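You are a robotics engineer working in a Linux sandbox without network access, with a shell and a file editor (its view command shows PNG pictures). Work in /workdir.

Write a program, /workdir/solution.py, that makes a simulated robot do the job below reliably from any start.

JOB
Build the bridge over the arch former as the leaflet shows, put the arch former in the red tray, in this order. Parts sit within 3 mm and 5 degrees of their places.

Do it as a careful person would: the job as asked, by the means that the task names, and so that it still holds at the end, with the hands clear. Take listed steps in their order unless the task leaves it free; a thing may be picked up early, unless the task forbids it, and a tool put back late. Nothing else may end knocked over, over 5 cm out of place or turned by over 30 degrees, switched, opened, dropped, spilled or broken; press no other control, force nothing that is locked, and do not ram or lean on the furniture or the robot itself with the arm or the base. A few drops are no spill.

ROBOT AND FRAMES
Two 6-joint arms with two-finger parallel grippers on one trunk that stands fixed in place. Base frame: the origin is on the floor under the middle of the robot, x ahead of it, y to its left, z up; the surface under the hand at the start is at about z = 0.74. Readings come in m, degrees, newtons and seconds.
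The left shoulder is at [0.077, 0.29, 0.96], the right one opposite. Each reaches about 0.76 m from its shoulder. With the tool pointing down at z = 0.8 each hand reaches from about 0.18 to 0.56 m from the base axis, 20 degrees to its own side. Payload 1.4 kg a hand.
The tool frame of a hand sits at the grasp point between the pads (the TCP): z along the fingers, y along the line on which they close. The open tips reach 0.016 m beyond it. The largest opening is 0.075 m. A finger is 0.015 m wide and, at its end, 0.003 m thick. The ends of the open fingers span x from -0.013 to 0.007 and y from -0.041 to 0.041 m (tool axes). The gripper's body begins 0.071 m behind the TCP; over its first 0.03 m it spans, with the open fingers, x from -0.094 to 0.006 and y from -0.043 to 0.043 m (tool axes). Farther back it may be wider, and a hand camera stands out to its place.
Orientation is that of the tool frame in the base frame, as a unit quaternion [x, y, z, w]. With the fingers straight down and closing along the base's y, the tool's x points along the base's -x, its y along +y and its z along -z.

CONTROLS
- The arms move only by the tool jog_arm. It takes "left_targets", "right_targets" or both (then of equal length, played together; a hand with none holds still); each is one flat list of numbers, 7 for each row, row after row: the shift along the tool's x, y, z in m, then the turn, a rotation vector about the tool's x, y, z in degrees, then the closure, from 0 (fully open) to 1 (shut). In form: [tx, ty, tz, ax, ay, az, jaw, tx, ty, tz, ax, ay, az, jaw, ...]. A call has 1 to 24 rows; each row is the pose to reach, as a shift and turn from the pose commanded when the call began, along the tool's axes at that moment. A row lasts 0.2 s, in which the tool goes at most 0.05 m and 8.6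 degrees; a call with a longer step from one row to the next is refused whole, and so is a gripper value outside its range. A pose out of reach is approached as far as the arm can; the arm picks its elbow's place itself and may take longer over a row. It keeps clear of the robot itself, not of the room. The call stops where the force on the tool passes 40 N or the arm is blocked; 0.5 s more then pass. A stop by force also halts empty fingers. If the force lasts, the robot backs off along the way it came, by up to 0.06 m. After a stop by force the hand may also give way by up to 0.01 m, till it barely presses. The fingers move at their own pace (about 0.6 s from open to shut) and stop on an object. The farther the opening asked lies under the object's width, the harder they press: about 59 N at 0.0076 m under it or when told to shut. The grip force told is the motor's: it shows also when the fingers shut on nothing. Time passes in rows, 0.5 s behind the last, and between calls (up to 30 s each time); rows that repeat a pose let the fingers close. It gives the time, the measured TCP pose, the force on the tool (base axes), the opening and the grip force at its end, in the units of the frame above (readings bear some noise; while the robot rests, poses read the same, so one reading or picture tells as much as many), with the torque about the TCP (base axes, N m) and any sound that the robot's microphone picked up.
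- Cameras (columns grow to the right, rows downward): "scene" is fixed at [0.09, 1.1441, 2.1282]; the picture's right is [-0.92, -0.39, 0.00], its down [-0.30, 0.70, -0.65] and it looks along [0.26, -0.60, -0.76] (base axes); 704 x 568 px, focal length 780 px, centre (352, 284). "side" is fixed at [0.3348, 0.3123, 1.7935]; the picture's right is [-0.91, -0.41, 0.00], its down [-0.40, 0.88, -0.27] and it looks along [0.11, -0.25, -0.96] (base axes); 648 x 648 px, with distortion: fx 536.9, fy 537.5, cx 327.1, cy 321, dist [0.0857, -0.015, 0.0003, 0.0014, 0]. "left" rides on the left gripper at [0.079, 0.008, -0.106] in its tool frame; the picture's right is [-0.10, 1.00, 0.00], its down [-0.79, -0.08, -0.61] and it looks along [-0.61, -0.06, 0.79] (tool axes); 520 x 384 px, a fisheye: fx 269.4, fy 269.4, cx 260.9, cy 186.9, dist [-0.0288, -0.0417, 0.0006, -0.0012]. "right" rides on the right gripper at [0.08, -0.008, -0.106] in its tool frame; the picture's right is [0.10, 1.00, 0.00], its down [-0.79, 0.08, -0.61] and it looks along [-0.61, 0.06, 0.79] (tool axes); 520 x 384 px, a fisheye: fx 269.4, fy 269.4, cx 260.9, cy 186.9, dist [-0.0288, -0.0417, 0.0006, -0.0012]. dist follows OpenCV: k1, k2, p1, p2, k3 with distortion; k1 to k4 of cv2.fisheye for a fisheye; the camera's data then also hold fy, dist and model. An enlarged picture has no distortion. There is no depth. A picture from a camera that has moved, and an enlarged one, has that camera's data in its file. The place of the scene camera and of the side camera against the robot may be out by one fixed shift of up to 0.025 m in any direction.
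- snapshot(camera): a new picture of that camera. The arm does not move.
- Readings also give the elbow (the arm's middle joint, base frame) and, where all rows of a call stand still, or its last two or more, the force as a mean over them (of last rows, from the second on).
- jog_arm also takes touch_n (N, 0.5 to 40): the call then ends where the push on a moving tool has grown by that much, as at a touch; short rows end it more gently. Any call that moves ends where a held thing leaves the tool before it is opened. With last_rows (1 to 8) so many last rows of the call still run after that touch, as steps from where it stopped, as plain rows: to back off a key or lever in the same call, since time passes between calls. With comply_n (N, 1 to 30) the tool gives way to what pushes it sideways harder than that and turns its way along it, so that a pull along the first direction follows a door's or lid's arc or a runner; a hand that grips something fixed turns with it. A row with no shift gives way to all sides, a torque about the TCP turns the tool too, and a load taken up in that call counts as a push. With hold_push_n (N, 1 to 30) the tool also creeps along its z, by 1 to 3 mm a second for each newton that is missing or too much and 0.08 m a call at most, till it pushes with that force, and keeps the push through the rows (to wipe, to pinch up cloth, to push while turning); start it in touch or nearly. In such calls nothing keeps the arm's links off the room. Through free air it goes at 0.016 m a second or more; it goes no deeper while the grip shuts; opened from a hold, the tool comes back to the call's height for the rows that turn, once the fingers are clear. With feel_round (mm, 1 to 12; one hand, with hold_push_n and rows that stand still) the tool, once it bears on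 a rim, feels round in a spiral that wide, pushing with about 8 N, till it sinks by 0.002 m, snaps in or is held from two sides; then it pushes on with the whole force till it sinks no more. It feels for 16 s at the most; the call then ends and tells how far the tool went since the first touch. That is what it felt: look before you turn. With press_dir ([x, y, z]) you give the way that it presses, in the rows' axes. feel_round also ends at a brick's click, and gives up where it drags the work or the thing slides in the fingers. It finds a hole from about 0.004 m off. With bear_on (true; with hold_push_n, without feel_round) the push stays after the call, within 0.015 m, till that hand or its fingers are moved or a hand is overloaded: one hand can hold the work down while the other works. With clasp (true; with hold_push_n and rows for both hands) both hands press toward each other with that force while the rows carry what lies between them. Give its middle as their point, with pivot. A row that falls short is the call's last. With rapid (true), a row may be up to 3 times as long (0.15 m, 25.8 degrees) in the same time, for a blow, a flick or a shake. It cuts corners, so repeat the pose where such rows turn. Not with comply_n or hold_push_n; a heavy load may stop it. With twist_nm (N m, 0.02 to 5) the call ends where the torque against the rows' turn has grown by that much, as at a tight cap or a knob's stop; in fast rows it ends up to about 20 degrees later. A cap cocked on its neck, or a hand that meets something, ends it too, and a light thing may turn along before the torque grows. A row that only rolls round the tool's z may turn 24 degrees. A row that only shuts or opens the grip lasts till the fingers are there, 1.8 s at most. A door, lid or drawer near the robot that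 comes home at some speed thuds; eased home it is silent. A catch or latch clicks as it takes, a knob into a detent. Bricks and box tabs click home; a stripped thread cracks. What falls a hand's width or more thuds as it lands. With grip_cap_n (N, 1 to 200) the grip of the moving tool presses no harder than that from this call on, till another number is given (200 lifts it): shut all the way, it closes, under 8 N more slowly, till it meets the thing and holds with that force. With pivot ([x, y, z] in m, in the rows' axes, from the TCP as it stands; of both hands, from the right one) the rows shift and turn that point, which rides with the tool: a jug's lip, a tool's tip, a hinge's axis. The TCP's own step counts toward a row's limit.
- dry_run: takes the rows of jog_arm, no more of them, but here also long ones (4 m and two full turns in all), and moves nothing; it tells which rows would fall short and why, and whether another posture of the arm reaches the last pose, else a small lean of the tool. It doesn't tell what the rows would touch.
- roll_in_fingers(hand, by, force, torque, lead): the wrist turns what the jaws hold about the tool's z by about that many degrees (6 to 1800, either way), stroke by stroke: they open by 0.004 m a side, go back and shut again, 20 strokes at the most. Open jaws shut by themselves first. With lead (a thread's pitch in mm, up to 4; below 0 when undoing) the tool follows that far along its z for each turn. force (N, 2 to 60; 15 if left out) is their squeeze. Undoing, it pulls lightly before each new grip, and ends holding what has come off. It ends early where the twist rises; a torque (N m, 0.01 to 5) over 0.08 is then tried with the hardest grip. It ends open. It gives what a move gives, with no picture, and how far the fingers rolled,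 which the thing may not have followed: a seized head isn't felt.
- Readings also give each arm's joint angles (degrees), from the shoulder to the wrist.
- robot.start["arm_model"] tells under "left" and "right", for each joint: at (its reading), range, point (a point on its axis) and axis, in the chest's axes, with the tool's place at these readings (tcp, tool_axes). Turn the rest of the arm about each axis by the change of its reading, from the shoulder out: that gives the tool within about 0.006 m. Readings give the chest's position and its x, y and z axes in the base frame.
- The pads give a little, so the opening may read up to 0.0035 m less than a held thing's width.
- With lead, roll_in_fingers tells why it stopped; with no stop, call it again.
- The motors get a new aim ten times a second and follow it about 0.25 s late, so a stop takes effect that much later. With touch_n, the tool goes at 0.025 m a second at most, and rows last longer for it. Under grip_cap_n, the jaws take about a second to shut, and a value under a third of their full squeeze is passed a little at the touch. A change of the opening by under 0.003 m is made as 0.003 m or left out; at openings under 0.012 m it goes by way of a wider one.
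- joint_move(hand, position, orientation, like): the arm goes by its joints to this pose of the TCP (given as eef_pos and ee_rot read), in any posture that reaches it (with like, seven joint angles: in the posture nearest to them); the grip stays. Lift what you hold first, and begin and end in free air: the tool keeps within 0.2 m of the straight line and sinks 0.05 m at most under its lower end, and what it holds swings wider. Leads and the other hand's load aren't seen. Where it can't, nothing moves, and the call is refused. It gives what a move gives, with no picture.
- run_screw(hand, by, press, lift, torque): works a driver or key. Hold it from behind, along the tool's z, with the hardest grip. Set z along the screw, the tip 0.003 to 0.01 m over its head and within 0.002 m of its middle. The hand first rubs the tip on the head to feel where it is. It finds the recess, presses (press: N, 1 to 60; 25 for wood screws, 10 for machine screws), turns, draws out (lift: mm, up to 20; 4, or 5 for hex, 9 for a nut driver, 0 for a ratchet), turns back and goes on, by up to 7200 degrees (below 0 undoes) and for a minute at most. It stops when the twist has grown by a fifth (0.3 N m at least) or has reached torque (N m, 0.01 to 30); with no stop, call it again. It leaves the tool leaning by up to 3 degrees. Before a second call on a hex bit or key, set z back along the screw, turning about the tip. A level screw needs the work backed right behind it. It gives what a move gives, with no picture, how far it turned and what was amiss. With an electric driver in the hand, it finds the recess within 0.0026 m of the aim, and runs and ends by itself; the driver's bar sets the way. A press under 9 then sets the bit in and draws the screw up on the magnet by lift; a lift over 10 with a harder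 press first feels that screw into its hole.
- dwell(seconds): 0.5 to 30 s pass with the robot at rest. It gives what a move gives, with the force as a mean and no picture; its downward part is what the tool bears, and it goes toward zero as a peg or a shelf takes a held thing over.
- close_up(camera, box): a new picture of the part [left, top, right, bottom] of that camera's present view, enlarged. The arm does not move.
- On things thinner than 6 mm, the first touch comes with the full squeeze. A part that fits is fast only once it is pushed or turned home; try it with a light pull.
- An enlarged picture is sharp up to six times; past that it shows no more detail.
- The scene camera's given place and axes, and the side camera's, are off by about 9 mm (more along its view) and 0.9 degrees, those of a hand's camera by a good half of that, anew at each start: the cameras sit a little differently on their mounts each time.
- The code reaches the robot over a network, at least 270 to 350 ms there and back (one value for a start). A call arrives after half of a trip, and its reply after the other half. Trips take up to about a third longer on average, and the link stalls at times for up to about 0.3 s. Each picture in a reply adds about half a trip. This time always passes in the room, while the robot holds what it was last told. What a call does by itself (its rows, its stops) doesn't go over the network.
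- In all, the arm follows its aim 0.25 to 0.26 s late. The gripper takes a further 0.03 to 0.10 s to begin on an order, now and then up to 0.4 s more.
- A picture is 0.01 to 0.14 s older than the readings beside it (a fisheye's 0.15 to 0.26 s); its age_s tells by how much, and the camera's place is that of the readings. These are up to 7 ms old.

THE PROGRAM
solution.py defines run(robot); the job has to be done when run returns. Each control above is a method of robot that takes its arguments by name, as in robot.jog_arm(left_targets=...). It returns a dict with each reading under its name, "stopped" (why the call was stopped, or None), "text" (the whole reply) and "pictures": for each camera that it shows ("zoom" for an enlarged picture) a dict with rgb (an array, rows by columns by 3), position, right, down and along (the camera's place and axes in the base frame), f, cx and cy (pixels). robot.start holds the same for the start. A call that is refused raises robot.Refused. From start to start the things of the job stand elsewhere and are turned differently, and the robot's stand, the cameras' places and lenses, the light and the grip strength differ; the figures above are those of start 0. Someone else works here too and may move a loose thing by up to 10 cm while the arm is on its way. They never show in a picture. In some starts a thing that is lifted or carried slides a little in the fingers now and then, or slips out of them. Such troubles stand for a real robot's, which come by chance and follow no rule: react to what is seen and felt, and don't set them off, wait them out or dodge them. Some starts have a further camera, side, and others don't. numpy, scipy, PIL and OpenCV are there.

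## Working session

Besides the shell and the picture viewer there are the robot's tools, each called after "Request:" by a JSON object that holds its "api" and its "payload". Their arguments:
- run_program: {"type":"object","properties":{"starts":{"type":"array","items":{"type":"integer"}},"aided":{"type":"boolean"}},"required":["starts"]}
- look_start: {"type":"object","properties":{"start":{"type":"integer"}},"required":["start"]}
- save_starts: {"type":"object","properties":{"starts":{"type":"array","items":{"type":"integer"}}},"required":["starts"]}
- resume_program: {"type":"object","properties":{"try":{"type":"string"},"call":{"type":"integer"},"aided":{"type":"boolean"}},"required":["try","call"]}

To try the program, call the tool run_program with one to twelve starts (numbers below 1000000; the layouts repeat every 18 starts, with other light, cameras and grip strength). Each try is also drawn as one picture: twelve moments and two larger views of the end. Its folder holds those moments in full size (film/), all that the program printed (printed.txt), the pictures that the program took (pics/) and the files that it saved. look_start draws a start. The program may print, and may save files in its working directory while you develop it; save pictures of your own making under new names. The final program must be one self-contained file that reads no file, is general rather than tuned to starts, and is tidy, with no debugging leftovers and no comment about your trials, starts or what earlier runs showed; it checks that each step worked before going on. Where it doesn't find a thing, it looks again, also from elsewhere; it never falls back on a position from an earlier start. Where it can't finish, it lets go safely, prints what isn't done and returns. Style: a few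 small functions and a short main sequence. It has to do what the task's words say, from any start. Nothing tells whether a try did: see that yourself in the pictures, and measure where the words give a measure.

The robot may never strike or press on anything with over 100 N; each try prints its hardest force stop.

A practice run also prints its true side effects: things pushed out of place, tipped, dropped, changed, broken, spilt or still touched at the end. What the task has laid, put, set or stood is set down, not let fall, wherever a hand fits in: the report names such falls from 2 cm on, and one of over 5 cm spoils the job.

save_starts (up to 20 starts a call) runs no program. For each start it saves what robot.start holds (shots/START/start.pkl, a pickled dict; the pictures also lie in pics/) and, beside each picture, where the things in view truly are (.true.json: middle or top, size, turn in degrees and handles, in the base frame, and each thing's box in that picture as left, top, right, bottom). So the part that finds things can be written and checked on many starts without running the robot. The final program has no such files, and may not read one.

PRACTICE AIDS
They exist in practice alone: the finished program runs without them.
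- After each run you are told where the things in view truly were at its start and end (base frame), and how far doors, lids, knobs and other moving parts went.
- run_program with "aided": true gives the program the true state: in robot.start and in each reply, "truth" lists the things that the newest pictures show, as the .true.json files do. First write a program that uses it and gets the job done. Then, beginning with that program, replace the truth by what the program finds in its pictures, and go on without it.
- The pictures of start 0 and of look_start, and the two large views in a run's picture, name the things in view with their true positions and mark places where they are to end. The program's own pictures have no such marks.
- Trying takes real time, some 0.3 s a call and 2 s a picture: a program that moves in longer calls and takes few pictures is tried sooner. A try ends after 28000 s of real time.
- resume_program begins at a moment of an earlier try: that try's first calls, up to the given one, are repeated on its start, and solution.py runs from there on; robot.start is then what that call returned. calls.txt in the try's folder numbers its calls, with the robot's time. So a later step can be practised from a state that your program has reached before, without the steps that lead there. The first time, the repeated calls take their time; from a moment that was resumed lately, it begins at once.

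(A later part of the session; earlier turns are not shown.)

```bash
cd /workdir; cat src/h_hands.py src/i_find.py src/j_job.py
```

```text
# ---------------------------------------------------------------- going about, taking up and letting go

RAISE = np.array([0, -1, 0, 1, 0, 0])
LYING = (5, 5, 1.5, 0.7, 0.7, 5)                  # how far a part on the table may be from where it was last seen


def go(cell, arm, T):
    """Takes the hand to T by the joints, as high as it needs to keep clear of all things; a load stays low, lest it fall far."""
    floor = TABLE.at(shift(z=6 if arm.part else 60))
    obstacles = Body.joined([floor, LEAFLET.at(cell.plate.T), *cell.bodies(without=arm.part)] if cell.plate else [floor])
    load = [arm.part.shape.body.at(arm.held)] if arm.part else []
    start, end = joint_angles(arm.side, arm.aim)[0], arm.joints(T)

    @functools.cache
    def leg(a, b):
        far = apart(*frames(arm.side, np.array([a, b]))[-1])
        length = far[0] + 2 * far[1]
        q = np.linspace(a, b, int(length / 25) + 3)
        gaps = [arm.body(tool, arm.width, load).gap(obstacles) for tool in arm.true_pose(frames(arm.side, q)[-1], arm.errors)]
        cramped = np.clip(-arm.trunk_room(frames(arm.side, q)[-1]), 0, None)
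        return length * (1 + np.mean(np.clip(25 - np.array(gaps), 0, None) ** 2 + cramped ** 2) / 10)

    def raised(q, degrees):
        return tuple(np.clip(q + RAISE * degrees, *LIMITS.T))

    ways = [[tuple(start), raised(start, a), raised(end, b), tuple(end)] for a, b in itertools.product((0, 3, 7, 13, 24), repeat=2)]
    arm.follow(min(ways, key=lambda way: sum(map(leg, way, way[1:])))[1:])


def park(cell, arm):
    parking = shift(300, 510 * arm.side, 1000) @ turn(Z, 40 * arm.side) @ turn(Y, -15) @ DOWN
    if apart(arm.tool, parking)[0] > 60:
        go(cell, arm, parking)


def travel(cell, arm, T):
    """Goes to T once the other arm is out of the way."""
    park(cell, next(other for other in cell.arms if other is not arm))
    go(cell, arm, T)


def backed(T, distance):
    return pose(upward(T) * distance * MM) @ T


def lookalikes(part):
    """For each way that a part can lie, the poses that are most like its present one."""
    ground = pose([*part.middle[:2], part.body.corners[:, 2].min()])
    for down in RESTS[part.kind]:
        poses = ground @ turn(Z, np.arange(0, 360, 5)) @ resting(part.kind, down)
        distances = np.linalg.norm(apply(poses, part.shape.body.corners)[:, :, None] - part.body.corners, axis=3)
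        yield from poses[distances.min(2).mean(1).argmin() - np.array([0, 36])]


def find_again(cell, arm, part):
    """Updates a lying part's pose from a close look, which also shows whether it lies on another face than was thought."""
    view, blockers = arm.look(part.body.corners, 25), arm.blockers() + cell.bodies(without=part)
    fit = Fit(part.shape, part.T, view, LYING, blockers)
    if fit.score < 0.7 and part in cell.loose():
        other = max((Fit(part.shape, T, view, LYING, blockers) for T in lookalikes(part)), key=lambda other: other.score)
        fit = other if other.score > max(fit.score + 0.1, 0.58) and other.count > 0.75 * fit.count else fit
    note("lying", part, fit)
    if fit.score < (0.33 if part.kind == "tray" else 0.45):
        raise Trouble(f"the {part.kind} is not where it was seen")
    part.T = fit.T


def check_grip(move):
    if not -5 < move.arm.width - move.width < 3:
        raise Trouble(f"the fingers are {move.arm.width:.0f} mm apart, which does not suit the {move.part.kind}")


def check_hold(cell, move, view):
    """Measures how the held part sits in the fingers."""
    arm, part = move.arm, move.part
    fit = best_fit(part.shape, arm.tool @ arm.held, view, (1.5, 1.5), arm.blockers() + cell.bodies(without=part))
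    note("held", part, fit)
    if fit.score < 0.4:
        raise Trouble(f"the {part.kind} does not show in the fingers")
    part.T, arm.held = fit.T, inv(arm.tool) @ fit.T


def reach_round(cell, move):
    """Brings the open fingers round the part. Gives False where the part turns out to lie otherwise than planned."""
    arm, part, planned = move.arm, move.part, move.tool
    arm.opening = move.opening
    travel(cell, arm, backed(move.tool, 50))
    for distance in (16, 0):
        find_again(cell, arm, part)
        if (np.array(apart(planned, move.tool)) > 8).any():
            return False
        arm.move(backed(move.tool, distance), pace=8 if distance else 4)
        if apart(arm.tool, backed(move.tool, distance))[0] > 5:
            raise Trouble(f"the fingers met something on their way to the {part.kind}")
    return True


def take_hold(move, force=200):
    arm, part = move.arm, move.part
    arm.grip(0, touching=True, grip_cap_n=force)
    if not -5 < arm.width - move.width < 3:
        let_go(arm, move.opening)
        raise Trouble(f"the fingers did not close flat on the {part.kind}")
    arm.part, arm.held = part, inv(arm.tool) @ move.tool @ inv(move.grasp)


def let_go(arm, opening):
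    """Opens the fingers and lifts them clear."""
    arm.part = None
    arm.grip(opening, rows=4, touching=True)
    arm.move(backed(arm.tool, 45), pace=6)


def set_down(arm, goal, opening):
    arm.move(shift(z=-1.5) @ goal @ inv(arm.held), pace=5, touching=True)
    arm.part.T = goal
    let_go(arm, opening)


def lay_down(cell, move):
    """Lays the held part at the move's goal, on the table or in the tray."""
    arm = move.arm
    travel(cell, arm, shift(z=35) @ move.goal @ inv(arm.held))
    check_grip(move)
    check_hold(cell, move, arm.look(move.part.body.corners, 20))
    if move.last:
        tray = cell.of_kind("tray")[0]
        before = tray.T
        find_again(cell, arm, tray)
        move.goal = tray.T @ inv(before) @ move.goal
    tool = move.goal @ inv(arm.held)
    if not cell.easiest([arm], tool[None], 0, [arm.width, move.opening], move.part, least=-2):
        raise Trouble(f"the {move.part.kind} sits too far askew in the fingers")
    set_down(arm, move.goal, move.opening)


def put_aside(cell, arm):
    """Lays whatever the fingers hold on a free spot of the table, the way it hangs."""
    part, opening = arm.part, min(OPEN, arm.width + SPARE)
    stages = cell.stages(part, [-part.T[2, :3]])
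    hand = apply(stages @ inv(arm.held), Planner.HAND_CORNERS)[..., 2].min(-1)
    stages = shift(z=np.clip((TABLE_Z - hand) / MM + 3, 0, None)) @ stages
    choice = cell.easiest([arm], stages @ inv(arm.held), apart(stages, part.T)[0] / 100, opening, part)
    if not choice:
        raise Trouble(f"there is no room to lay the {part.kind} down")
    travel(cell, arm, shift(z=35) @ stages[choice[1]] @ inv(arm.held))
    set_down(arm, stages[choice[1]], opening)


# ---------------------------------------------------------------- finding things

KIT = {"tray": 1, "deck": 1, "former": 1, "abutment": 2, "pier": 2, "keystone": 1, "stone": 6, "lamp": 1}     # large things first
TRUST = 0.52


def colour_maps(view):
    """Where each of the kit's colours shows, judged against the grey of the table."""
    image = np.log(cv2.GaussianBlur(view.image, (0, 0), 1) + 2)
    pale = image[(np.ptp(image, axis=2) < 0.25) & (image[..., 1] >= np.percentile(image[..., 1], 60))]
    red, green, blue = np.moveaxis(image - (np.median(pale, 0) if len(pale) else 0), -1, 0)
    warm, cool, dark = red - green, blue - green, ndimage.grey_closing(green, 101) - green
    return {"tan": (warm - cool > 0.09) & (warm > -0.02) & (warm < 0.22), "orange": (warm > 0.2) & (cool < -0.4),
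            "red": (warm > 0.45) & (cool > -0.4), "grey": (warm - cool < 0.07) & (abs(warm) < 0.12) & (dark > 0.2),
            "slate": (abs(warm) < 0.2) & (abs(cool) < 0.25) & (dark > 0.7), "bottle": (warm < -0.05) & (green < -0.35),
            "green": warm < -0.08}


def silhouette(view, solids, margin=0):
    mask = np.zeros(view.image.shape[:2], np.uint8)
    for solid in solids:
        pixels, depth = view.project(solid)
        if depth.min() > 0.01:
            cv2.fillConvexPoly(mask, cv2.convexHull(pixels.round().astype(np.int32)), 1)
    return cv2.dilate(mask, np.ones((2 * margin + 1,) * 2, np.uint8)) > 0


class Search:
    """The search for one kind of thing in a wide picture, among the known bodies."""

    UNSEEN = 0.3                 # what a point counts that is covered or outside the picture

    def __init__(self, view, kind, known):
        self.view, self.shape, self.known = view, SHAPES[kind], known
        self.colour = self.shape.solids[0][0]
        self.inside = np.vstack([corners.mean(0) + share * (corners[::len(corners) // 8] - corners.mean(0))
                                 for own, corners in self.shape.solids[:2] if own == self.colour for share in (0.8, 0.45)])
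        self.covered = silhouette(view, [solid for body in known for solid in body.solids()
                                         if solid[:, 2].max() > PLATE_Z + 2 * MM or kind == "lamp"], 3)
        self.coloured = np.where(self.covered, self.UNSEEN, colour_maps(view)[self.colour])
        edges = cv2.Canny(cv2.GaussianBlur(view.image, (0, 0), 1.2).astype(np.uint8), 12, 30)
        self.to_edge = cv2.distanceTransform(255 - edges, cv2.DIST_L2, 3)

    def sample(self, picture, points, beyond):
        u, v = np.moveaxis(self.view.project(points)[0].round().astype(int), -1, 0)
        within = (u >= 0) & (v >= 0) & (u < self.view.size[0]) & (v < self.view.size[1])
        return np.where(within, picture[v * within, u * within], beyond)

    def rim(self, rest):
        """Points along the edges that show from above."""
        shape = self.shape
        upper = (np.maximum(shape.left @ rest[2, :3], shape.right @ rest[2, :3]) > 0.7) & ~shape.smooth
        marks = np.r_[0, np.cumsum(np.linalg.norm(shape.end - shape.start, axis=1)[upper] ** 0.5)]
        ends = np.stack([shape.start[upper], shape.end[upper]], 1).reshape(-1, 3)
        return np.column_stack([np.interp(np.linspace(0, marks[-1], 32), np.repeat(marks, 2)[1:-1], end) for end in ends.T])

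    def guesses(self, rest, area, yaws):
        """Poses of the thing, lying as `rest` somewhere in the area (mm), that suit the colours and edges, with their merits."""
        radius = np.ptp(self.shape.body.corners, axis=0).max() / 2 / MM
        step = np.clip(radius / 9, 3, 7)
        places = shift(*np.meshgrid(np.arange(*area[0], step), np.arange(*area[1], step)))[..., :3, 3].reshape(-1, 3)
        middles = places + apply(rest, self.shape.middle)
        scale = MM * self.view.f / self.view.project(middles)[1]
        likely = (self.sample(self.coloured, middles, 0) == 1) & (self.sample(self.to_edge, middles, 0) < radius * scale)
        places, blur, rim = places[likely, None], step * scale[likely, None], self.rim(rest)
        for T in turn(Z, np.arange(*yaws, step / radius / DEG)) @ rest:
            colour = self.sample(self.coloured, places + apply(T, self.inside), self.UNSEEN).mean(1)
            good = colour > 0.55
            merits = colour[good] + np.exp(-(self.sample(self.to_edge, places[good] + apply(T, rim), 99) / blur[good]) ** 2).mean(1)
            yield pose(places[good, 0][merits > 1.1]) @ T, merits[merits > 1.1]

    def fits(self, ways, spread, count):
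        """Fits of the best guesses that differ from each other."""
        poses, merits = map(np.concatenate, zip(*(guess for way in ways for guess in self.guesses(*way))))
        corners = apply(poses, self.inside[:8])
        for _ in range(count):
            if merits.any():
                best = merits.argmax()
                merits[np.linalg.norm(corners - corners[best], axis=2).max(1) < 14 * MM] = 0
                yield Fit(self.shape, poses[best].copy(), self.view, spread, self.known)

    def evidence(self, T):
        """How well the colour fills the silhouette at T and ends with it, times the share of it that shows; and that share."""
        share = np.mean(self.sample(self.covered, apply(T, self.inside), True) == 0)
        own, others = ([apply(T, corners) for colour, corners in self.shape.solids if (colour == self.colour) == same] for same in (1, 0))
        inside = silhouette(self.view, own) & ~silhouette(self.view, others) & ~self.covered
        ring = silhouette(self.view, own + others, 8) & ~silhouette(self.view, own + others, 2) & ~self.covered
        if not (inside.any() and ring.any()):
            return 0.0, 0.0
        shadows = 0.4 if self.colour == "grey" else 0        # they have the colour of the grey parts
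        return share * (self.coloured[inside].mean() - max(0, self.coloured[ring].mean() - shadows)), share


def finds(searches, ways, spread, count):
    """Fits from each picture, the most trusted first; trust needs clear edges there and the right colours in all pictures."""
    def trust(fit):
        evidence, share = np.sum([search.evidence(fit.T) for search in searches], 0)
        return np.sqrt(fit.score * max(0, evidence) / (share + 0.3))
    return sorted(((trust(fit), fit) for search in searches for fit in search.fits(ways, spread, count)), key=lambda find: -find[0])


def look_over(cell, arm, target, lean=0, yaw=0, roll=0, distance=330):
    """Takes the hand camera to where it sees the target (mm) ahead of the fingers."""
    leans, backs = np.meshgrid(lean + np.arange(-15, 41, 5), np.arange(0, 200, 20))
    R = turn(X, -arm.side * roll) @ turn(Y, -leans.ravel()) @ turn(Z, -arm.side * yaw) @ DOWN
    sight = R[:, :3, :3] @ [-np.sin(18 * DEG), 0, np.cos(18 * DEG)]
    T = shift(-backs.ravel()) @ pose((target - sight * distance) * MM) @ R @ pose(-arm.mount[:3, 3])
    lack = np.maximum.reduce([15 - arm.room(T), 10 - arm.trunk_room(T), 880 - T[:, 2, 3] / MM]).clip(0)
    things = Body.joined([TABLE] + cell.bodies())
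    T = T[np.argsort(10 * lack + abs(leans.ravel() - lean) + backs.ravel() / 2)]
    travel(cell, arm, next((tool for tool in T if arm.body(tool, OPEN).gap(things) > 25), T[0]))


def wide_view(arm):
    return arm.look(apply(arm.tool @ arm.mount, box((-1, 1), (-1, 1), [1])))


def find_plate(cell, arm):
    for x, y, yaw in ((530, -40, 10), (530, 200, 0), (530, -280, 0), (400, 0, 30), (650, 0, 30)):
        look_over(cell, arm, (x, y, TABLE_Z / MM), 15, yaw, distance=420)
        way = shift(z=PLATE_Z / MM), ((300, 800), (-500, 500)), (-20, 20)
        for trust, fit in finds([Search(wide_view(arm), "plate", arm.blockers())], [way], (15, 3), 6):
            if trust > 0.3 and fit.score > 0.5:
                note(f"found {trust:.2f}", Part("plate", fit.T), fit)
                return fit
    raise Trouble("the plate does not show")


def calibrate(cell, arm):
    """Learns the camera's place on the hand from the fingers, and the arm's errors from the plate."""
    for opening in (45, OPEN):
        arm.grip(opening)
        view = arm.look(apply(arm.tool, box((-40, 6), (-45, 45), (-25, 16)) * MM))
        view.T = arm.mount
        fit = Fit(finger_outline(arm.width), np.eye(4), view, (np.sqrt(arm.covariance[15, 15]) + 0.3, 0.5))
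        trace("finger", round(fit.score, 2))
        if fit.score > 0.5:
            arm.learn_mount(fit)
    fit = find_plate(cell, arm)
    cell.plate = cell.plate or Part("plate", pose([*fit.T[:2, 3], PLATE_Z]))
    arm.learn_landmark(cell.plate.T, fit)
    target, sightings = cell.plate.middle / MM, 0
    for lean, yaw, roll in ((15, 0, 0), (25, 45, 0), (20, 65, 30), (45, 20, -15), (20, -70, 10), (10, -30, -15)):
        look_over(cell, arm, target, lean, yaw, roll, distance=270)
        fit = best_fit(cell.plate.shape, cell.plate.T, arm.look(cell.plate.body.corners), (4, 1), arm.blockers())
        note("plate", cell.plate, fit)
        if fit.score > 0.38:
            arm.learn_landmark(cell.plate.T, fit)
            sightings += 1
    if sightings < 3:
        raise Trouble(f"the {arm.name} hand's camera does not see the plate well")
    trace("errors", arm.errors, arm.trim(arm.errors))


def ways_to_lie(kind, plate, thorough):
    """Where and how to search for a kind of part: on the table or on the plate; the former also half on both."""
    x, y, _ = plate[:3, 3] / MM
    table, top = ((x - 300, x + 170), (y - 620, y + 620)), ((x - 95, x + 45), (y - 150, y + 150))
    downs = RESTS[kind][:None if thorough else 1]
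    tilted = [(0.23 * np.cos(a), 0.23 * np.sin(a), -1) for a in np.arange(0, 360, 45) * DEG] if kind == "former" else []
    return [(shift(z=z / MM) @ resting(kind, down), area, (0, 360 / len(symmetries(kind)) if down is downs[0] else 360))
            for z, area, options in ((TABLE_Z, table, downs + tilted), (PLATE_Z, top, downs)) for down in options]


def missing(cell):
    return [kind for kind, count in KIT.items() if len(cell.of_kind(kind)) < count]


def identify(cell, views, thorough):
    """Fills the cell's list of parts from wide pictures."""
    cell.parts = [part for part in cell.parts if part.site is not None]
    for kind, count in KIT.items():
        ways, spread = ways_to_lie(kind, cell.plate.T, thorough), (5, 5) if kind == "former" else LYING
        wanted = count - len(cell.of_kind(kind))
        searches = [Search(view, kind, hand + cell.bodies()) for view, hand in views if wanted]
        for trust, fit in finds(searches, ways, spread, 2 * wanted + 3):
            part, eye = Part(kind, fit.T), fit.view.T[:3, 3]
            seen_already = any(other.body.hides((2 * part.middle - eye)[None], eye)[0] for other in cell.of_kind(kind))
            overlaps = any(part.body.gap(other.body) < -5 for other in cell.parts)
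            if trust > TRUST and len(cell.of_kind(kind)) < count and not seen_already and not overlaps:
                note(f"found {trust:.2f}", part, fit)
                cell.parts.append(part)
            elif not seen_already and not overlaps:
                trace("runner-up", kind, f"{trust:.2f}")
                break


def survey(cell):
    """Finds the tray and all parts that are not built in; looks again from elsewhere while some are missing."""
    views = []
    for stations in ([(-200, 130, 0, 0), (-20, 130, 15, 0), (-20, 390, 15, 0), (-200, 390, 0, 0)],
                     [(-170, 20, 0, -40), (60, 60, 30, 30), (60, 300, 20, -30), (-60, 520, 5, 30), (-200, 500, 0, -50), (-170, 260, 0, 50)]):
        for arm in cell.arms:
            for x, y, lean, yaw in stations:
                look_over(cell, arm, cell.plate.T[:3, 3] / MM + [x, y * arm.side, -16], lean, yaw)
                views.append((wide_view(arm), arm.blockers()))
            park(cell, arm)
        for thorough in (False, True):
            identify(cell, views, thorough)
            if not missing(cell):
                return
        trace("MISSING", missing(cell))
    raise Trouble(f"not found: {', '.join(missing(cell))}")


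# ---------------------------------------------------------------- the bridge, in the leaflet's order

Site = collections.namedtuple("Site", "rank kind T")
SITES = [Site(rank, *entry) for rank, entry in enumerate([
    ("former", np.eye(4)),
    *(("abutment", shift(0, 99.5 * s, -6) @ turn(Z, 90 - 90 * s)) for s in (1, -1)),
    *(("stone", shift(z=-12.6) @ turn(X, angle * s) @ shift(z=73.2)) for angle in (54, 36, 18) for s in (1, -1)),
    ("keystone", shift(z=60.6)),
    *(("pier", shift(0, 117.4 * s, 33.4)) for s in (1, -1)),
    ("deck", shift(z=88.8)),
    ("lamp", shift(z=97.5))])]
ARCH = SITES[:-4]
TILTS = {"abutment": range(3, 18, 2), "stone": range(0, 23, 2), "keystone": range(0, 23, 2), "deck": range(0, 23, 2)}


def goals_for(kind, T):
    """Poses for letting go of a part whose place is T, and their costs.

    Far from the robot the hand cannot close along x, so a part goes in near edge first; a stone at the crown can also be
    held by its upper edges and slide the last few mm.
    """
    tilts = np.array(TILTS.get(kind, [0]))
    goals, costs = tipped(T, tilts), tilts * (tilts / 6 if kind == "abutment" else 1.0)
    if "stone" in kind and T[2, 2] > 0.9:
        drops = np.arange(8, 15, 2)
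        goals, costs = np.concatenate([goals, T @ shift(z=drops)]), np.r_[costs, drops]
    return (goals[:, None] @ symmetries(kind)).reshape(-1, 4, 4), np.repeat(costs, len(symmetries(kind)))


def plan(cell, parts, goals, costs, patience=2):
    """The next move on the way to the goals; it takes another part aside where that one is in the way."""
    planner = Planner(cell.arms, cell.fixed(without=parts[0]), cell.loose())
    for rests, twist in ((1, 0), (1, 30), (4, 42)):
        twists = range(-twist, twist + 1, 6) if parts[0].site is None else [0]
        move = planner.first_move(parts, goals, costs, cell.stages(parts[0], RESTS[parts[0].kind][:rests]), twists)
        if move:
            break
    else:
        raise Trouble(f"no grasp takes the {parts[0].kind} there")
    if not move.in_the_way:
        return move
    if not patience:
        raise Trouble(f"the {move.in_the_way[0].kind} is in the way")
    return plan_aside(cell, move.in_the_way[0], move.hands + [move.part.shape.body.at(move.goal)], patience - 1)


def rests_for(part):
    return RESTS[part.kind][:1 if part.T[2, 2] > 0.9 else None]


def plan_aside(cell, part, avoid=(), patience=2):
    stages = cell.stages(part, rests_for(part), [*avoid, part.body])
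    if not len(stages):
        raise Trouble(f"there is no room to lay the {part.kind} aside")
    move = plan(cell, [part], stages, apart(stages, part.T)[0] / 100, patience)
    move.last = False
    return move


def walled_in(cell, part):
    """Whether the bridge will bar the way to the part by the time that it is needed."""
    if part.kind == "former" or part.middle[0] < cell.plate.middle[0] or part.middle[2] > PLATE_Z + 25 * MM:
        return False
    if abs(part.middle[1] - cell.plate.middle[1]) > 0.3:
        return False
    needed = max(site.rank for site in SITES if site.kind == part.kind)
    bridge = [SHAPES[site.kind].body.at(cell.place(site)) for site in SITES[:needed]]
    stages = cell.stages(part, rests_for(part))
    return not Planner(cell.arms, Body.joined([cell.fixed()] + bridge), []).first_move([part], stages, np.zeros(len(stages)), stages[:0])
```

```bash
cd /workdir; cat src/k_check.py src/l_build.py src/m_main.py
```

```text
# ---------------------------------------------------------------- checking the bridge and setting it right

SEATED = (2, 1, 0.7, 0.7, 0.7, 1)                 # how far a part that went in well may be from its place


def surroundings(cell, site):
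    return apply(cell.place(site), np.vstack([box((-45, 45), (-55, 55), (-20, 20)) * MM, SHAPES[site.kind].body.corners]))


def sight_bridge(cell, arm, view, without=()):
    """The step from where the bridge is mapped to where this arm sees it from here."""
    others = [part.body for part in cell.parts if part.site is None or part in without]
    fit = best_fit(cell.bridge(without), cell.plate.T, view, (2, 0.5), arm.blockers() + others)
    note("bridge", cell.plate, fit)
    if fit.score < (0.35 if apart(fit.T, cell.plate.T)[0] < 7 else 0.5):
        raise Trouble("the bridge does not show where it stood")
    if fit.count > 150 and fit.score > 0.5:
        arm.learn_landmark(cell.plate.T, fit)
    before, view.T = view.T, arm.tool @ arm.mount
    return view.T @ inv(before) @ fit.T @ inv(cell.plate.T)


def miss(cell, part, T=None):
    """How far a built part's middle lies from its place, and how the part is turned."""
    middle = pose(part.shape.middle)
    return between(cell.place(part.site) @ middle, (part.T if T is None else T) @ middle) * [1, 1, 1, 1, 1, part.kind != "lamp"]


def seated(cell, part):
    """Whether a part bears on what it should. The stones and the former can still slide across the bridge."""
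    limits = {"former": (99, 3, 3, 3, 3, 4), "stone": (99, 2.3, 2, 4.5, 3.5, 4), "keystone": (99, 2.3, 2, 4.5, 3.5, 4),
              "abutment": (2.5, 2.5, 2, 2.5, 2.5, 3)}.get(part.kind, (3, 3, 3.5, 4, 4, 4))
    return (abs(miss(cell, part)) < limits).all()


def misfits(cell):
    return [part for part in cell.built() if not seated(cell, part) or "stone" in part.kind and not -2 < miss(cell, part)[0] < 2.4]


def measure(cell, arm, parts, doubted=None):
    """How far built parts show from their places; None for one that should show there and does not."""
    view = arm.look(np.vstack([surroundings(cell, part.site) for part in parts]))
    above = [other for other in cell.built() if other.site not in ARCH and parts[0].site in ARCH]
    seen, misses = sight_bridge(cell, arm, view, without=[doubted] + above), {}
    for part in parts:
        blockers = arm.blockers() + [body.at(seen) for body in cell.bodies(without=part)]
        guess = seen @ (part.T if seated(cell, part) else cell.place(part.site))
        fit = best_fit(part.shape, guess, view, SEATED, blockers, (1, 3, 8))
        if 5 < fit.count < 60:
            fit = best_fit(part.shape, guess, arm.look(apply(guess, part.shape.body.corners)), SEATED, blockers, (1, 3, 8))
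        note("built", part, fit)
        if fit.count >= 40 or part is doubted:
            misses[part] = miss(cell, part, inv(seen) @ fit.T) if fit.count >= 40 and fit.score >= 0.45 else None
            trace("SITS", label(part), misses[part], round(fit.score, 2), fit.count)
    truth(cell)
    return misses


def record(cell, part, off):
    """Puts a measured part on the map. One that is seated keeps only the offsets that it is free to have."""
    place, middle = cell.place(part.site), pose(part.shape.middle)
    part.T = moved(place @ middle, off) @ inv(middle)
    if seated(cell, part):
        part.T = moved(place, off * ((1, 1, 0, 0, 0, 1) if part.kind == "former" else ("stone" in part.kind, 0, 0, 0, 0, 0)))


def look_closer(cell, part):
    """Measures a built part from three sides, as one picture hardly tells its distance; forgets it where it does not show."""
    arm, weights, misses = cell.arms[0 if part.middle[1] > 0 else 1], [], []
    for lean, yaw, roll in ((5, 0, 0), (45, 0, 0), (15, 50, 25)):
        look_over(cell, arm, part.middle / MM, lean, yaw, roll, distance=220)
        if (off := measure(cell, arm, [part], part)[part]) is not None:
            sight = np.r_[unit(part.middle - (arm.tool @ arm.mount)[:3, 3]), 0, 0, 0]
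            weights.append(np.eye(6) - 0.98 * np.outer(sight, sight))
            misses.append(off)
    if misses:
        trace("FUSED", label(part), np.linalg.solve(sum(weights), sum(map(np.dot, weights, misses))), len(misses))
        record(cell, part, np.linalg.solve(sum(weights), sum(map(np.dot, weights, misses))))
    else:
        trace("LOST", label(part))
        cell.parts.remove(part)


def review(cell, arm, parts, doubted=None):
    """Measures built parts from where the hand is, and looks closer at those that seem amiss."""
    for part, off in measure(cell, arm, parts, doubted).items():
        if off is not None:
            record(cell, part, off)
        if off is None or part in misfits(cell):
            look_closer(cell, part)


def check_work(cell, arm, part):
    """Measures a part that the hand has just left, and the stones beside it."""
    near = [other for other in cell.built() if "stone" in other.kind and 0 < np.linalg.norm(other.middle - part.middle) < 40 * MM]
    review(cell, arm, [part] + near, part)


def inspect(cell):
    """Measures all that is built, the arch and what stands above it, each half with the arm on its side."""
    for arm, sites in itertools.product(cell.arms, (ARCH, SITES[len(ARCH):])):
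        if parts := [part for part in cell.built() if part.site in sites and part.site.T[1, 3] * arm.side >= 0]:
            look_over(cell, arm, apply(cell.plate.T, np.array([0, 55 * arm.side, 60]) * MM) / MM, 15, 15, distance=250)
            review(cell, arm, parts)


def push(cell, part, point, direction):
    """Pushes a stone to its place with the shut fingertips, at a point of it (mm); tells whether a hand could get at it."""
    place, tips = cell.place(part.site), Body.joined(fingers(0))
    stone, run_up = part.shape.body.at(place), 5 - miss(cell, part)[:3] @ direction

    def setback(T):
        """How far the tool at T has to stay back for the fingers just to touch the stone in its place."""
        return next((d for d in np.arange(0, 14, 0.25) if tips.at(moved(T, -d * direction)).gap(stone) > 0), 99)

    leans, yaws = np.mgrid[0:91:10, -90:91:30].reshape(2, -1)
    tools = pose(apply(place, np.array(point) * MM)) @ turn(Y, -leans) @ turn(Z, yaws) @ DOWN @ shift(z=-16)
    setbacks = np.array([setback(T) for T in tools])
    tools = moved(tools, -np.outer(setbacks, direction))
    choice = cell.easiest(cell.arms, tools, np.where(setbacks < 14, setbacks / 3 + abs(yaws) / 90, np.inf), 0, part, bulk=6)
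    if not choice:
        return False
    arm, end = choice[0], tools[choice[1]]
    trace("PUSH", label(part), miss(cell, part), direction, arm.name, leans[choice[1]], yaws[choice[1]], setbacks[choice[1]])
    ready, arm.opening = moved(end, -run_up * direction), 0
    travel(cell, arm, ready @ shift(z=-35))
    arm.move(sight_bridge(cell, arm, arm.look(surroundings(cell, part.site))) @ ready, pace=5)
    seen = sight_bridge(cell, arm, arm.look(surroundings(cell, part.site)), without=[part])
    arm.settle(seen @ end, abs(direction))
    arm.move(seen @ ready, pace=4)
    arm.move(seen @ ready @ shift(z=-35), pace=6)
    arm.grip(OPEN)
    check_work(cell, arm, part)
    return True


def set_right(cell, part):
    """Tries the gentlest remedy for a part that is out of place; the last is to take it up anew. Tells whether there was one."""
    off = miss(cell, part)
    distance, angle = np.linalg.norm(off.reshape(2, 3), axis=1)
    if "stone" in part.kind and seated(cell, part):
        if push(cell, part, *(((-22, 0, 11), X) if off[0] < 0 else ((22, 0, 18), -X))):
            return True
    elif "stone" in part.kind and distance < 7 and angle < 12 and part.touch_ups < 3:
        if push(cell, part, (0, 0, 25.8), -cell.place(part.site)[:3, 2]):
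            return True
    bears = any(other.body.gap(part.body) < 3 for other in cell.built() if other.site.rank > part.site.rank)
    if bears or cell.of_kind("former")[0] not in cell.built() or seated(cell, part) and distance < 2.8:
        return False
    trace("REPICK", label(part))
    part.site = None
    return True


def touch_up(cell):
    """Sets right, the worst first, what is out of place on the bridge."""
    while wrong := [part for part in misfits(cell) if part.touch_ups < 4]:
        keep(cell)
        part = max(wrong, key=lambda part: np.linalg.norm(miss(cell, part)[:3]))
        part.touch_ups += 1
        if not set_right(cell, part):
            part.touch_ups = 4


# ---------------------------------------------------------------- building

SEARCH = [(0, 0, 0), (0, 0, 0), (2, 0, 0), (-2, 0, 0), (0, 2, 0), (0, -2, 0), (0, 0, 0.9), (0, 0, -0.9)]     # x, y, yaw


def way_in(site, goal):
    """The poses by which a part goes the last bit: the first is just clear of what it meets, the last is where it is let go."""
    kind, outward, tilt = site.kind, np.sign(site.T[1, 3]), np.degrees(np.arcsin(abs(goal[2, 0])))
    if kind == "abutment":       # the near inner corner dips into the pocket and slides up against its walls; then the rest follows
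        corner = apply(goal, np.array([-22 * outward, -32.7, 0]) * MM)
        steep = pivoted(goal, corner, Y, min(0, tilt - 5))
        dipped = pivoted(steep, corner, X, 3.5 * outward)
        return [shift(x, y * outward, z) @ T for x, y, z, T in ((2.2, 2.2, 10, dipped), (2.2, 2.2, 1.5, dipped), (-3, -3, 1.5, dipped),
                                                                (-3, -2, 0.5, steep), (-1.5, -0.5, -1, goal))]
    if "stone" in kind:          # a tipped stone kicks back as it falls flat; a sloping one leans on the steeper face that bears it
        x, y = 0.8 + min(0.16 * tilt, 3), outward * (36 - np.degrees(np.arccos(site.T[2, 2]))) / 30
        return [shift(x, 0, 6 if outward else 8) @ goal, shift(x, y, 1) @ goal]
    if kind == "former":         # it must not come down on the stop strip
        return [shift(-1.5, 0, 8) @ goal, shift(-1, 0, 0) @ goal]
    return [shift(z=14 if kind == "lamp" else 12) @ goal, shift(z=-2) @ goal]


def sight_load(cell, move, site, known=None):
    """Measures the held part in the fingers, and sights the bridge unless the deck hides it."""
    arm, part = move.arm, move.part
    check_grip(move)
    view = arm.look(np.vstack([part.body.corners, surroundings(cell, site)]), 20)
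    seen = known if known is not None and part.kind == "deck" else sight_bridge(cell, arm, view)
    check_hold(cell, move, view)
    return seen


def choose_goal(cell, move, site):
    """The pose for letting go that suits best how the part sits in the fingers."""
    arm, (goals, costs) = move.arm, goals_for(site.kind, cell.place(site))
    room = np.array([arm.room(np.array(way_in(site, goal)) @ inv(arm.held)).min() for goal in goals])
    costs = np.where(apart(goals, move.goal)[1] < 30, costs + 10 * np.clip(1 - room, 0, None), np.inf)
    choice = cell.easiest([arm], goals @ inv(arm.held), costs, [move.width, move.opening], move.part, least=0.4)
    if not choice:
        raise Trouble(f"the {site.kind} sits too far askew in the fingers")
    trace("  goal", between(cell.place(site), goals[choice[1]]), room[choice[1]])
    return goals[choice[1]]


def insert(cell, move, site, goal, seen):
    """Brings the held part home; where it stays proud, it is tried again a little to the side."""
    arm, part, way = move.arm, move.part, way_in(site, goal)
    for x, y, yaw in SEARCH:
        arm.move(seen @ way[0] @ inv(arm.held), pace=6)
        seen = sight_load(cell, move, site, seen)
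        trace("hover miss", between(seen @ way[0], part.T))
        first, *rest = [moved(seen @ T, [x, y, 0, 0, 0, yaw]) @ inv(arm.held) for T in way]
        arm.settle(first)
        for T in rest:
            arm.move(T, pace=2.5, touching=True)
            trace("  lag", between(arm.aim, arm.read))
        seen = sight_load(cell, move, site, seen)
        proud = (part.body.corners - part.shape.body.at(seen @ goal).corners)[:, 2].max() / MM
        trace("end miss", between(seen @ way[-1], part.T), round(proud, 1))
        if "stone" in part.kind or proud < (6 if part.kind == "deck" else 4):
            break
    else:
        raise Trouble(f"the {part.kind} does not go in")
    axes = np.array([part.kind in ("stone", "keystone", "former"), part.kind == "former", 0])
    off = between(part.T, seen @ way[-1])[:3] * axes
    if np.linalg.norm(off) > 0.5:
        arm.aim = arm.read
        arm.settle(moved(arm.tool, off), axes)


def build_in(cell, move, site):
    """Sets the held part in its place on the bridge and looks whether it sits there."""
    arm, part = move.arm, move.part
    beside = shift(-70, 0, 30) if part.kind == "deck" else shift(z=35)
    travel(cell, arm, beside @ move.goal @ inv(arm.held))
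    seen = sight_load(cell, move, site)
    try:
        insert(cell, move, site, choose_goal(cell, move, site), seen)
        let_go(arm, move.opening)
    finally:
        if not arm.part:         # set down, or slipped out above its place
            part.site, part.T = site, cell.place(site)
    check_work(cell, arm, part)


def carry_out(cell, move, site=None):
    """Takes the move's part up, and builds it in at the site or lays it down."""
    trace("MOVE", describe(move))
    move.arm.failed.append(move.tool)
    if reach_round(cell, move):
        take_hold(move)
        move.arm.move(shift(z=30) @ move.arm.tool, pace=6)
        check_grip(move)
        if move.last and site is not None:
            build_in(cell, move, site)
        else:
            lay_down(cell, move)
    move.arm.failed.pop()


def fill(cell, site):
    """Does the next move towards having a part at the site."""
    kind = site.kind
    place = SHAPES[kind].body.at(cell.place(site))
    there = sorted((part for part in cell.loose() if part.body.gap(place) < 0), key=lambda part: -part.middle[2])
    aside = [part for part in there[:1] if part.kind != kind] or [part for part in cell.loose() if walled_in(cell, part)]
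    if aside:
        carry_out(cell, plan_aside(cell, aside[0]))
    else:
        parts = there[:1] or [part for part in cell.loose() if part.kind == kind]
        carry_out(cell, plan(cell, parts, *goals_for(kind, cell.place(site))), site)


def empty_sites(cell, sites):
    return [site for site in sites if site not in [part.site for part in cell.parts]]


def build(cell, sites):
    """Fills the sites in their order, and looks over the whole at the end."""
    inspected = False
    for _ in range(50):
        touch_up(cell)
        if missing(cell):
            survey(cell)
        keep(cell)
        if empty := empty_sites(cell, sites):
            fill(cell, empty[0])
        elif inspected:
            return
        else:
            inspect(cell)
            inspected = True
    raise Trouble("the building makes no headway")


# ---------------------------------------------------------------- taking the former away

DRAWN = 68.0                     # mm that the former is slid out from under the arch


def slide_former(cell, move, y):
    """Pulls the held former out in short steps. It brushes the stones unless it keeps the y at which it was seen at rest."""
    arm, former = move.arm, move.part
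    lead = 2.2 * np.tanh((former.middle[1] / MM - 300 * arm.side) / 150)     # under the pull the arm yields towards its shoulder
    for count in range(25):
        view = arm.look(surroundings(cell, former.site))
        seen = sight_bridge(cell, arm, view, without=[former])
        check_hold(cell, move, view)
        off = between(seen @ cell.place(former.site), former.T)
        trace("DRAW", off, between(arm.aim, arm.read)[:3])
        truth(cell)
        if off[0] < 8 - DRAWN:
            return
        length = min(2 + count, 4) if off[0] > -42 else DRAWN + off[0]
        arm.move(shift(-length, 0.5 * (y - off[1]) + lead * (count == 0)) @ arm.true_pose(arm.aim, arm.errors), pace=4, touching=True)
    raise Trouble("the former does not come out")


def draw_out(cell):
    """Slides the former out by its handle, with a grip so light that it stays flat on the plate."""
    former = cell.of_kind("former")[0]
    keep(cell)
    if former.site is None:
        return
    planner = Planner(cell.arms, cell.fixed(without=former), cell.loose())
    move = planner.first_move([former], cell.place(former.site) @ shift([-DRAWN]), np.zeros(1), np.zeros((0, 4, 4)))
    if not move or not reach_round(cell, move):
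        raise Trouble("the fingers do not get round the former's handle")
    trace("MOVE", describe(move), move.grasp[:3, 3] / MM)
    arm, former.touch_ups = move.arm, former.touch_ups + 1
    seen = sight_bridge(cell, arm, arm.look(surroundings(cell, former.site)), without=[former])
    find_again(cell, arm, former)
    rest = between(seen @ cell.place(former.site), former.T)
    trace("REST", rest)
    arm.settle(move.tool, Y)
    take_hold(move, force=2 + 3 * former.touch_ups)
    try:
        slide_former(cell, move, rest[1])
    finally:
        let_go(arm, move.opening)
    former.site = None
    find_again(cell, arm, former)


def check_bridge(cell):
    """Makes sure that the bridge stands without the former."""
    inspect(cell)
    for part in cell.built():
        part.touch_ups = 0
    touch_up(cell)


def in_tray(cell):
    former, tray = cell.of_kind("former")[0], cell.of_kind("tray")[0]
    corners = apply(inv(tray.T), former.body.corners) / MM
    return (abs(corners[:, :2]) < [94, 79]).all() and corners[:, 2].min() < 10


def put_away(cell):
    """Lays the former in the tray, and looks from above whether it lies there."""
    former, tray = cell.of_kind("former")[0], cell.of_kind("tray")[0]
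    inside = turn(Z, np.arange(0, 360, 10)) @ shift(16, 0, 4)
    spare = (np.array([91, 76]) - abs(apply(inside, former.shape.body.corners)[..., :2]).max(1) / MM).min(1)
    for _ in range(8):
        keep(cell)
        if not in_tray(cell):
            carry_out(cell, plan(cell, [former], tray.T @ inside[spare > 4], 0.4 * np.clip(10 - spare[spare > 4], 0, None)))
            continue
        arm = cell.arms[0 if tray.middle[1] > 0 else 1]
        look_over(cell, arm, tray.middle / MM, 15, distance=280)
        for part in (tray, former):
            find_again(cell, arm, part)
        if in_tray(cell):
            return
    raise Trouble("the former does not get into the tray")


# ---------------------------------------------------------------- the job

def free_hands(cell):
    """Lifts both hands, lays down what they hold and opens them."""
    for arm in cell.arms:
        with contextlib.suppress(Trouble):
            arm.move(backed(arm.tool, 30), pace=6)
        if arm.part and arm.width > 2:
            put_aside(cell, arm)
        arm.part = None
        arm.grip(OPEN)


def get_bearings(cell):
    for arm in cell.arms:
        calibrate(cell, arm)
    survey(cell)


def persevere(cell, step):
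    """Does a step; after trouble it frees the hands, finds everything anew and goes on."""
    for attempt in range(8):
        try:
            if attempt:
                free_hands(cell)
            if attempt and step is not get_bearings:
                inspect(cell)
                survey(cell)
            return step(cell)
        except (Trouble, cell.robot.Refused) as trouble:
            trace("TROUBLE", trouble)
            last = trouble
    raise Trouble(last)


STEPS = {
    "finding the parts": get_bearings,
    "building the arch": functools.partial(build, sites=ARCH),
    "setting piers, deck and lamp": functools.partial(build, sites=SITES),
    "drawing the former out": draw_out,
    "checking the bridge": check_bridge,
    "putting the former in the tray": put_away,
}


def do_job(cell, first=0):
    for done, step in list(enumerate(STEPS.values()))[first:]:
        try:
            trace("STEP", done)
            persevere(cell, step)
        except Trouble as trouble:
            print(f"Not done: {', '.join(list(STEPS)[done:])}. The trouble: {trouble}.")
            break
    else:
        wrong = [part.kind for part in misfits(cell) + empty_sites(cell, SITES[1:])]
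        print(f"Not in place: {', '.join(wrong)}." if wrong else "The bridge stands and the former lies in the tray.")
    with contextlib.suppress(Trouble, cell.robot.Refused):
        free_hands(cell)
        for arm in cell.arms:
            park(cell, arm)
```

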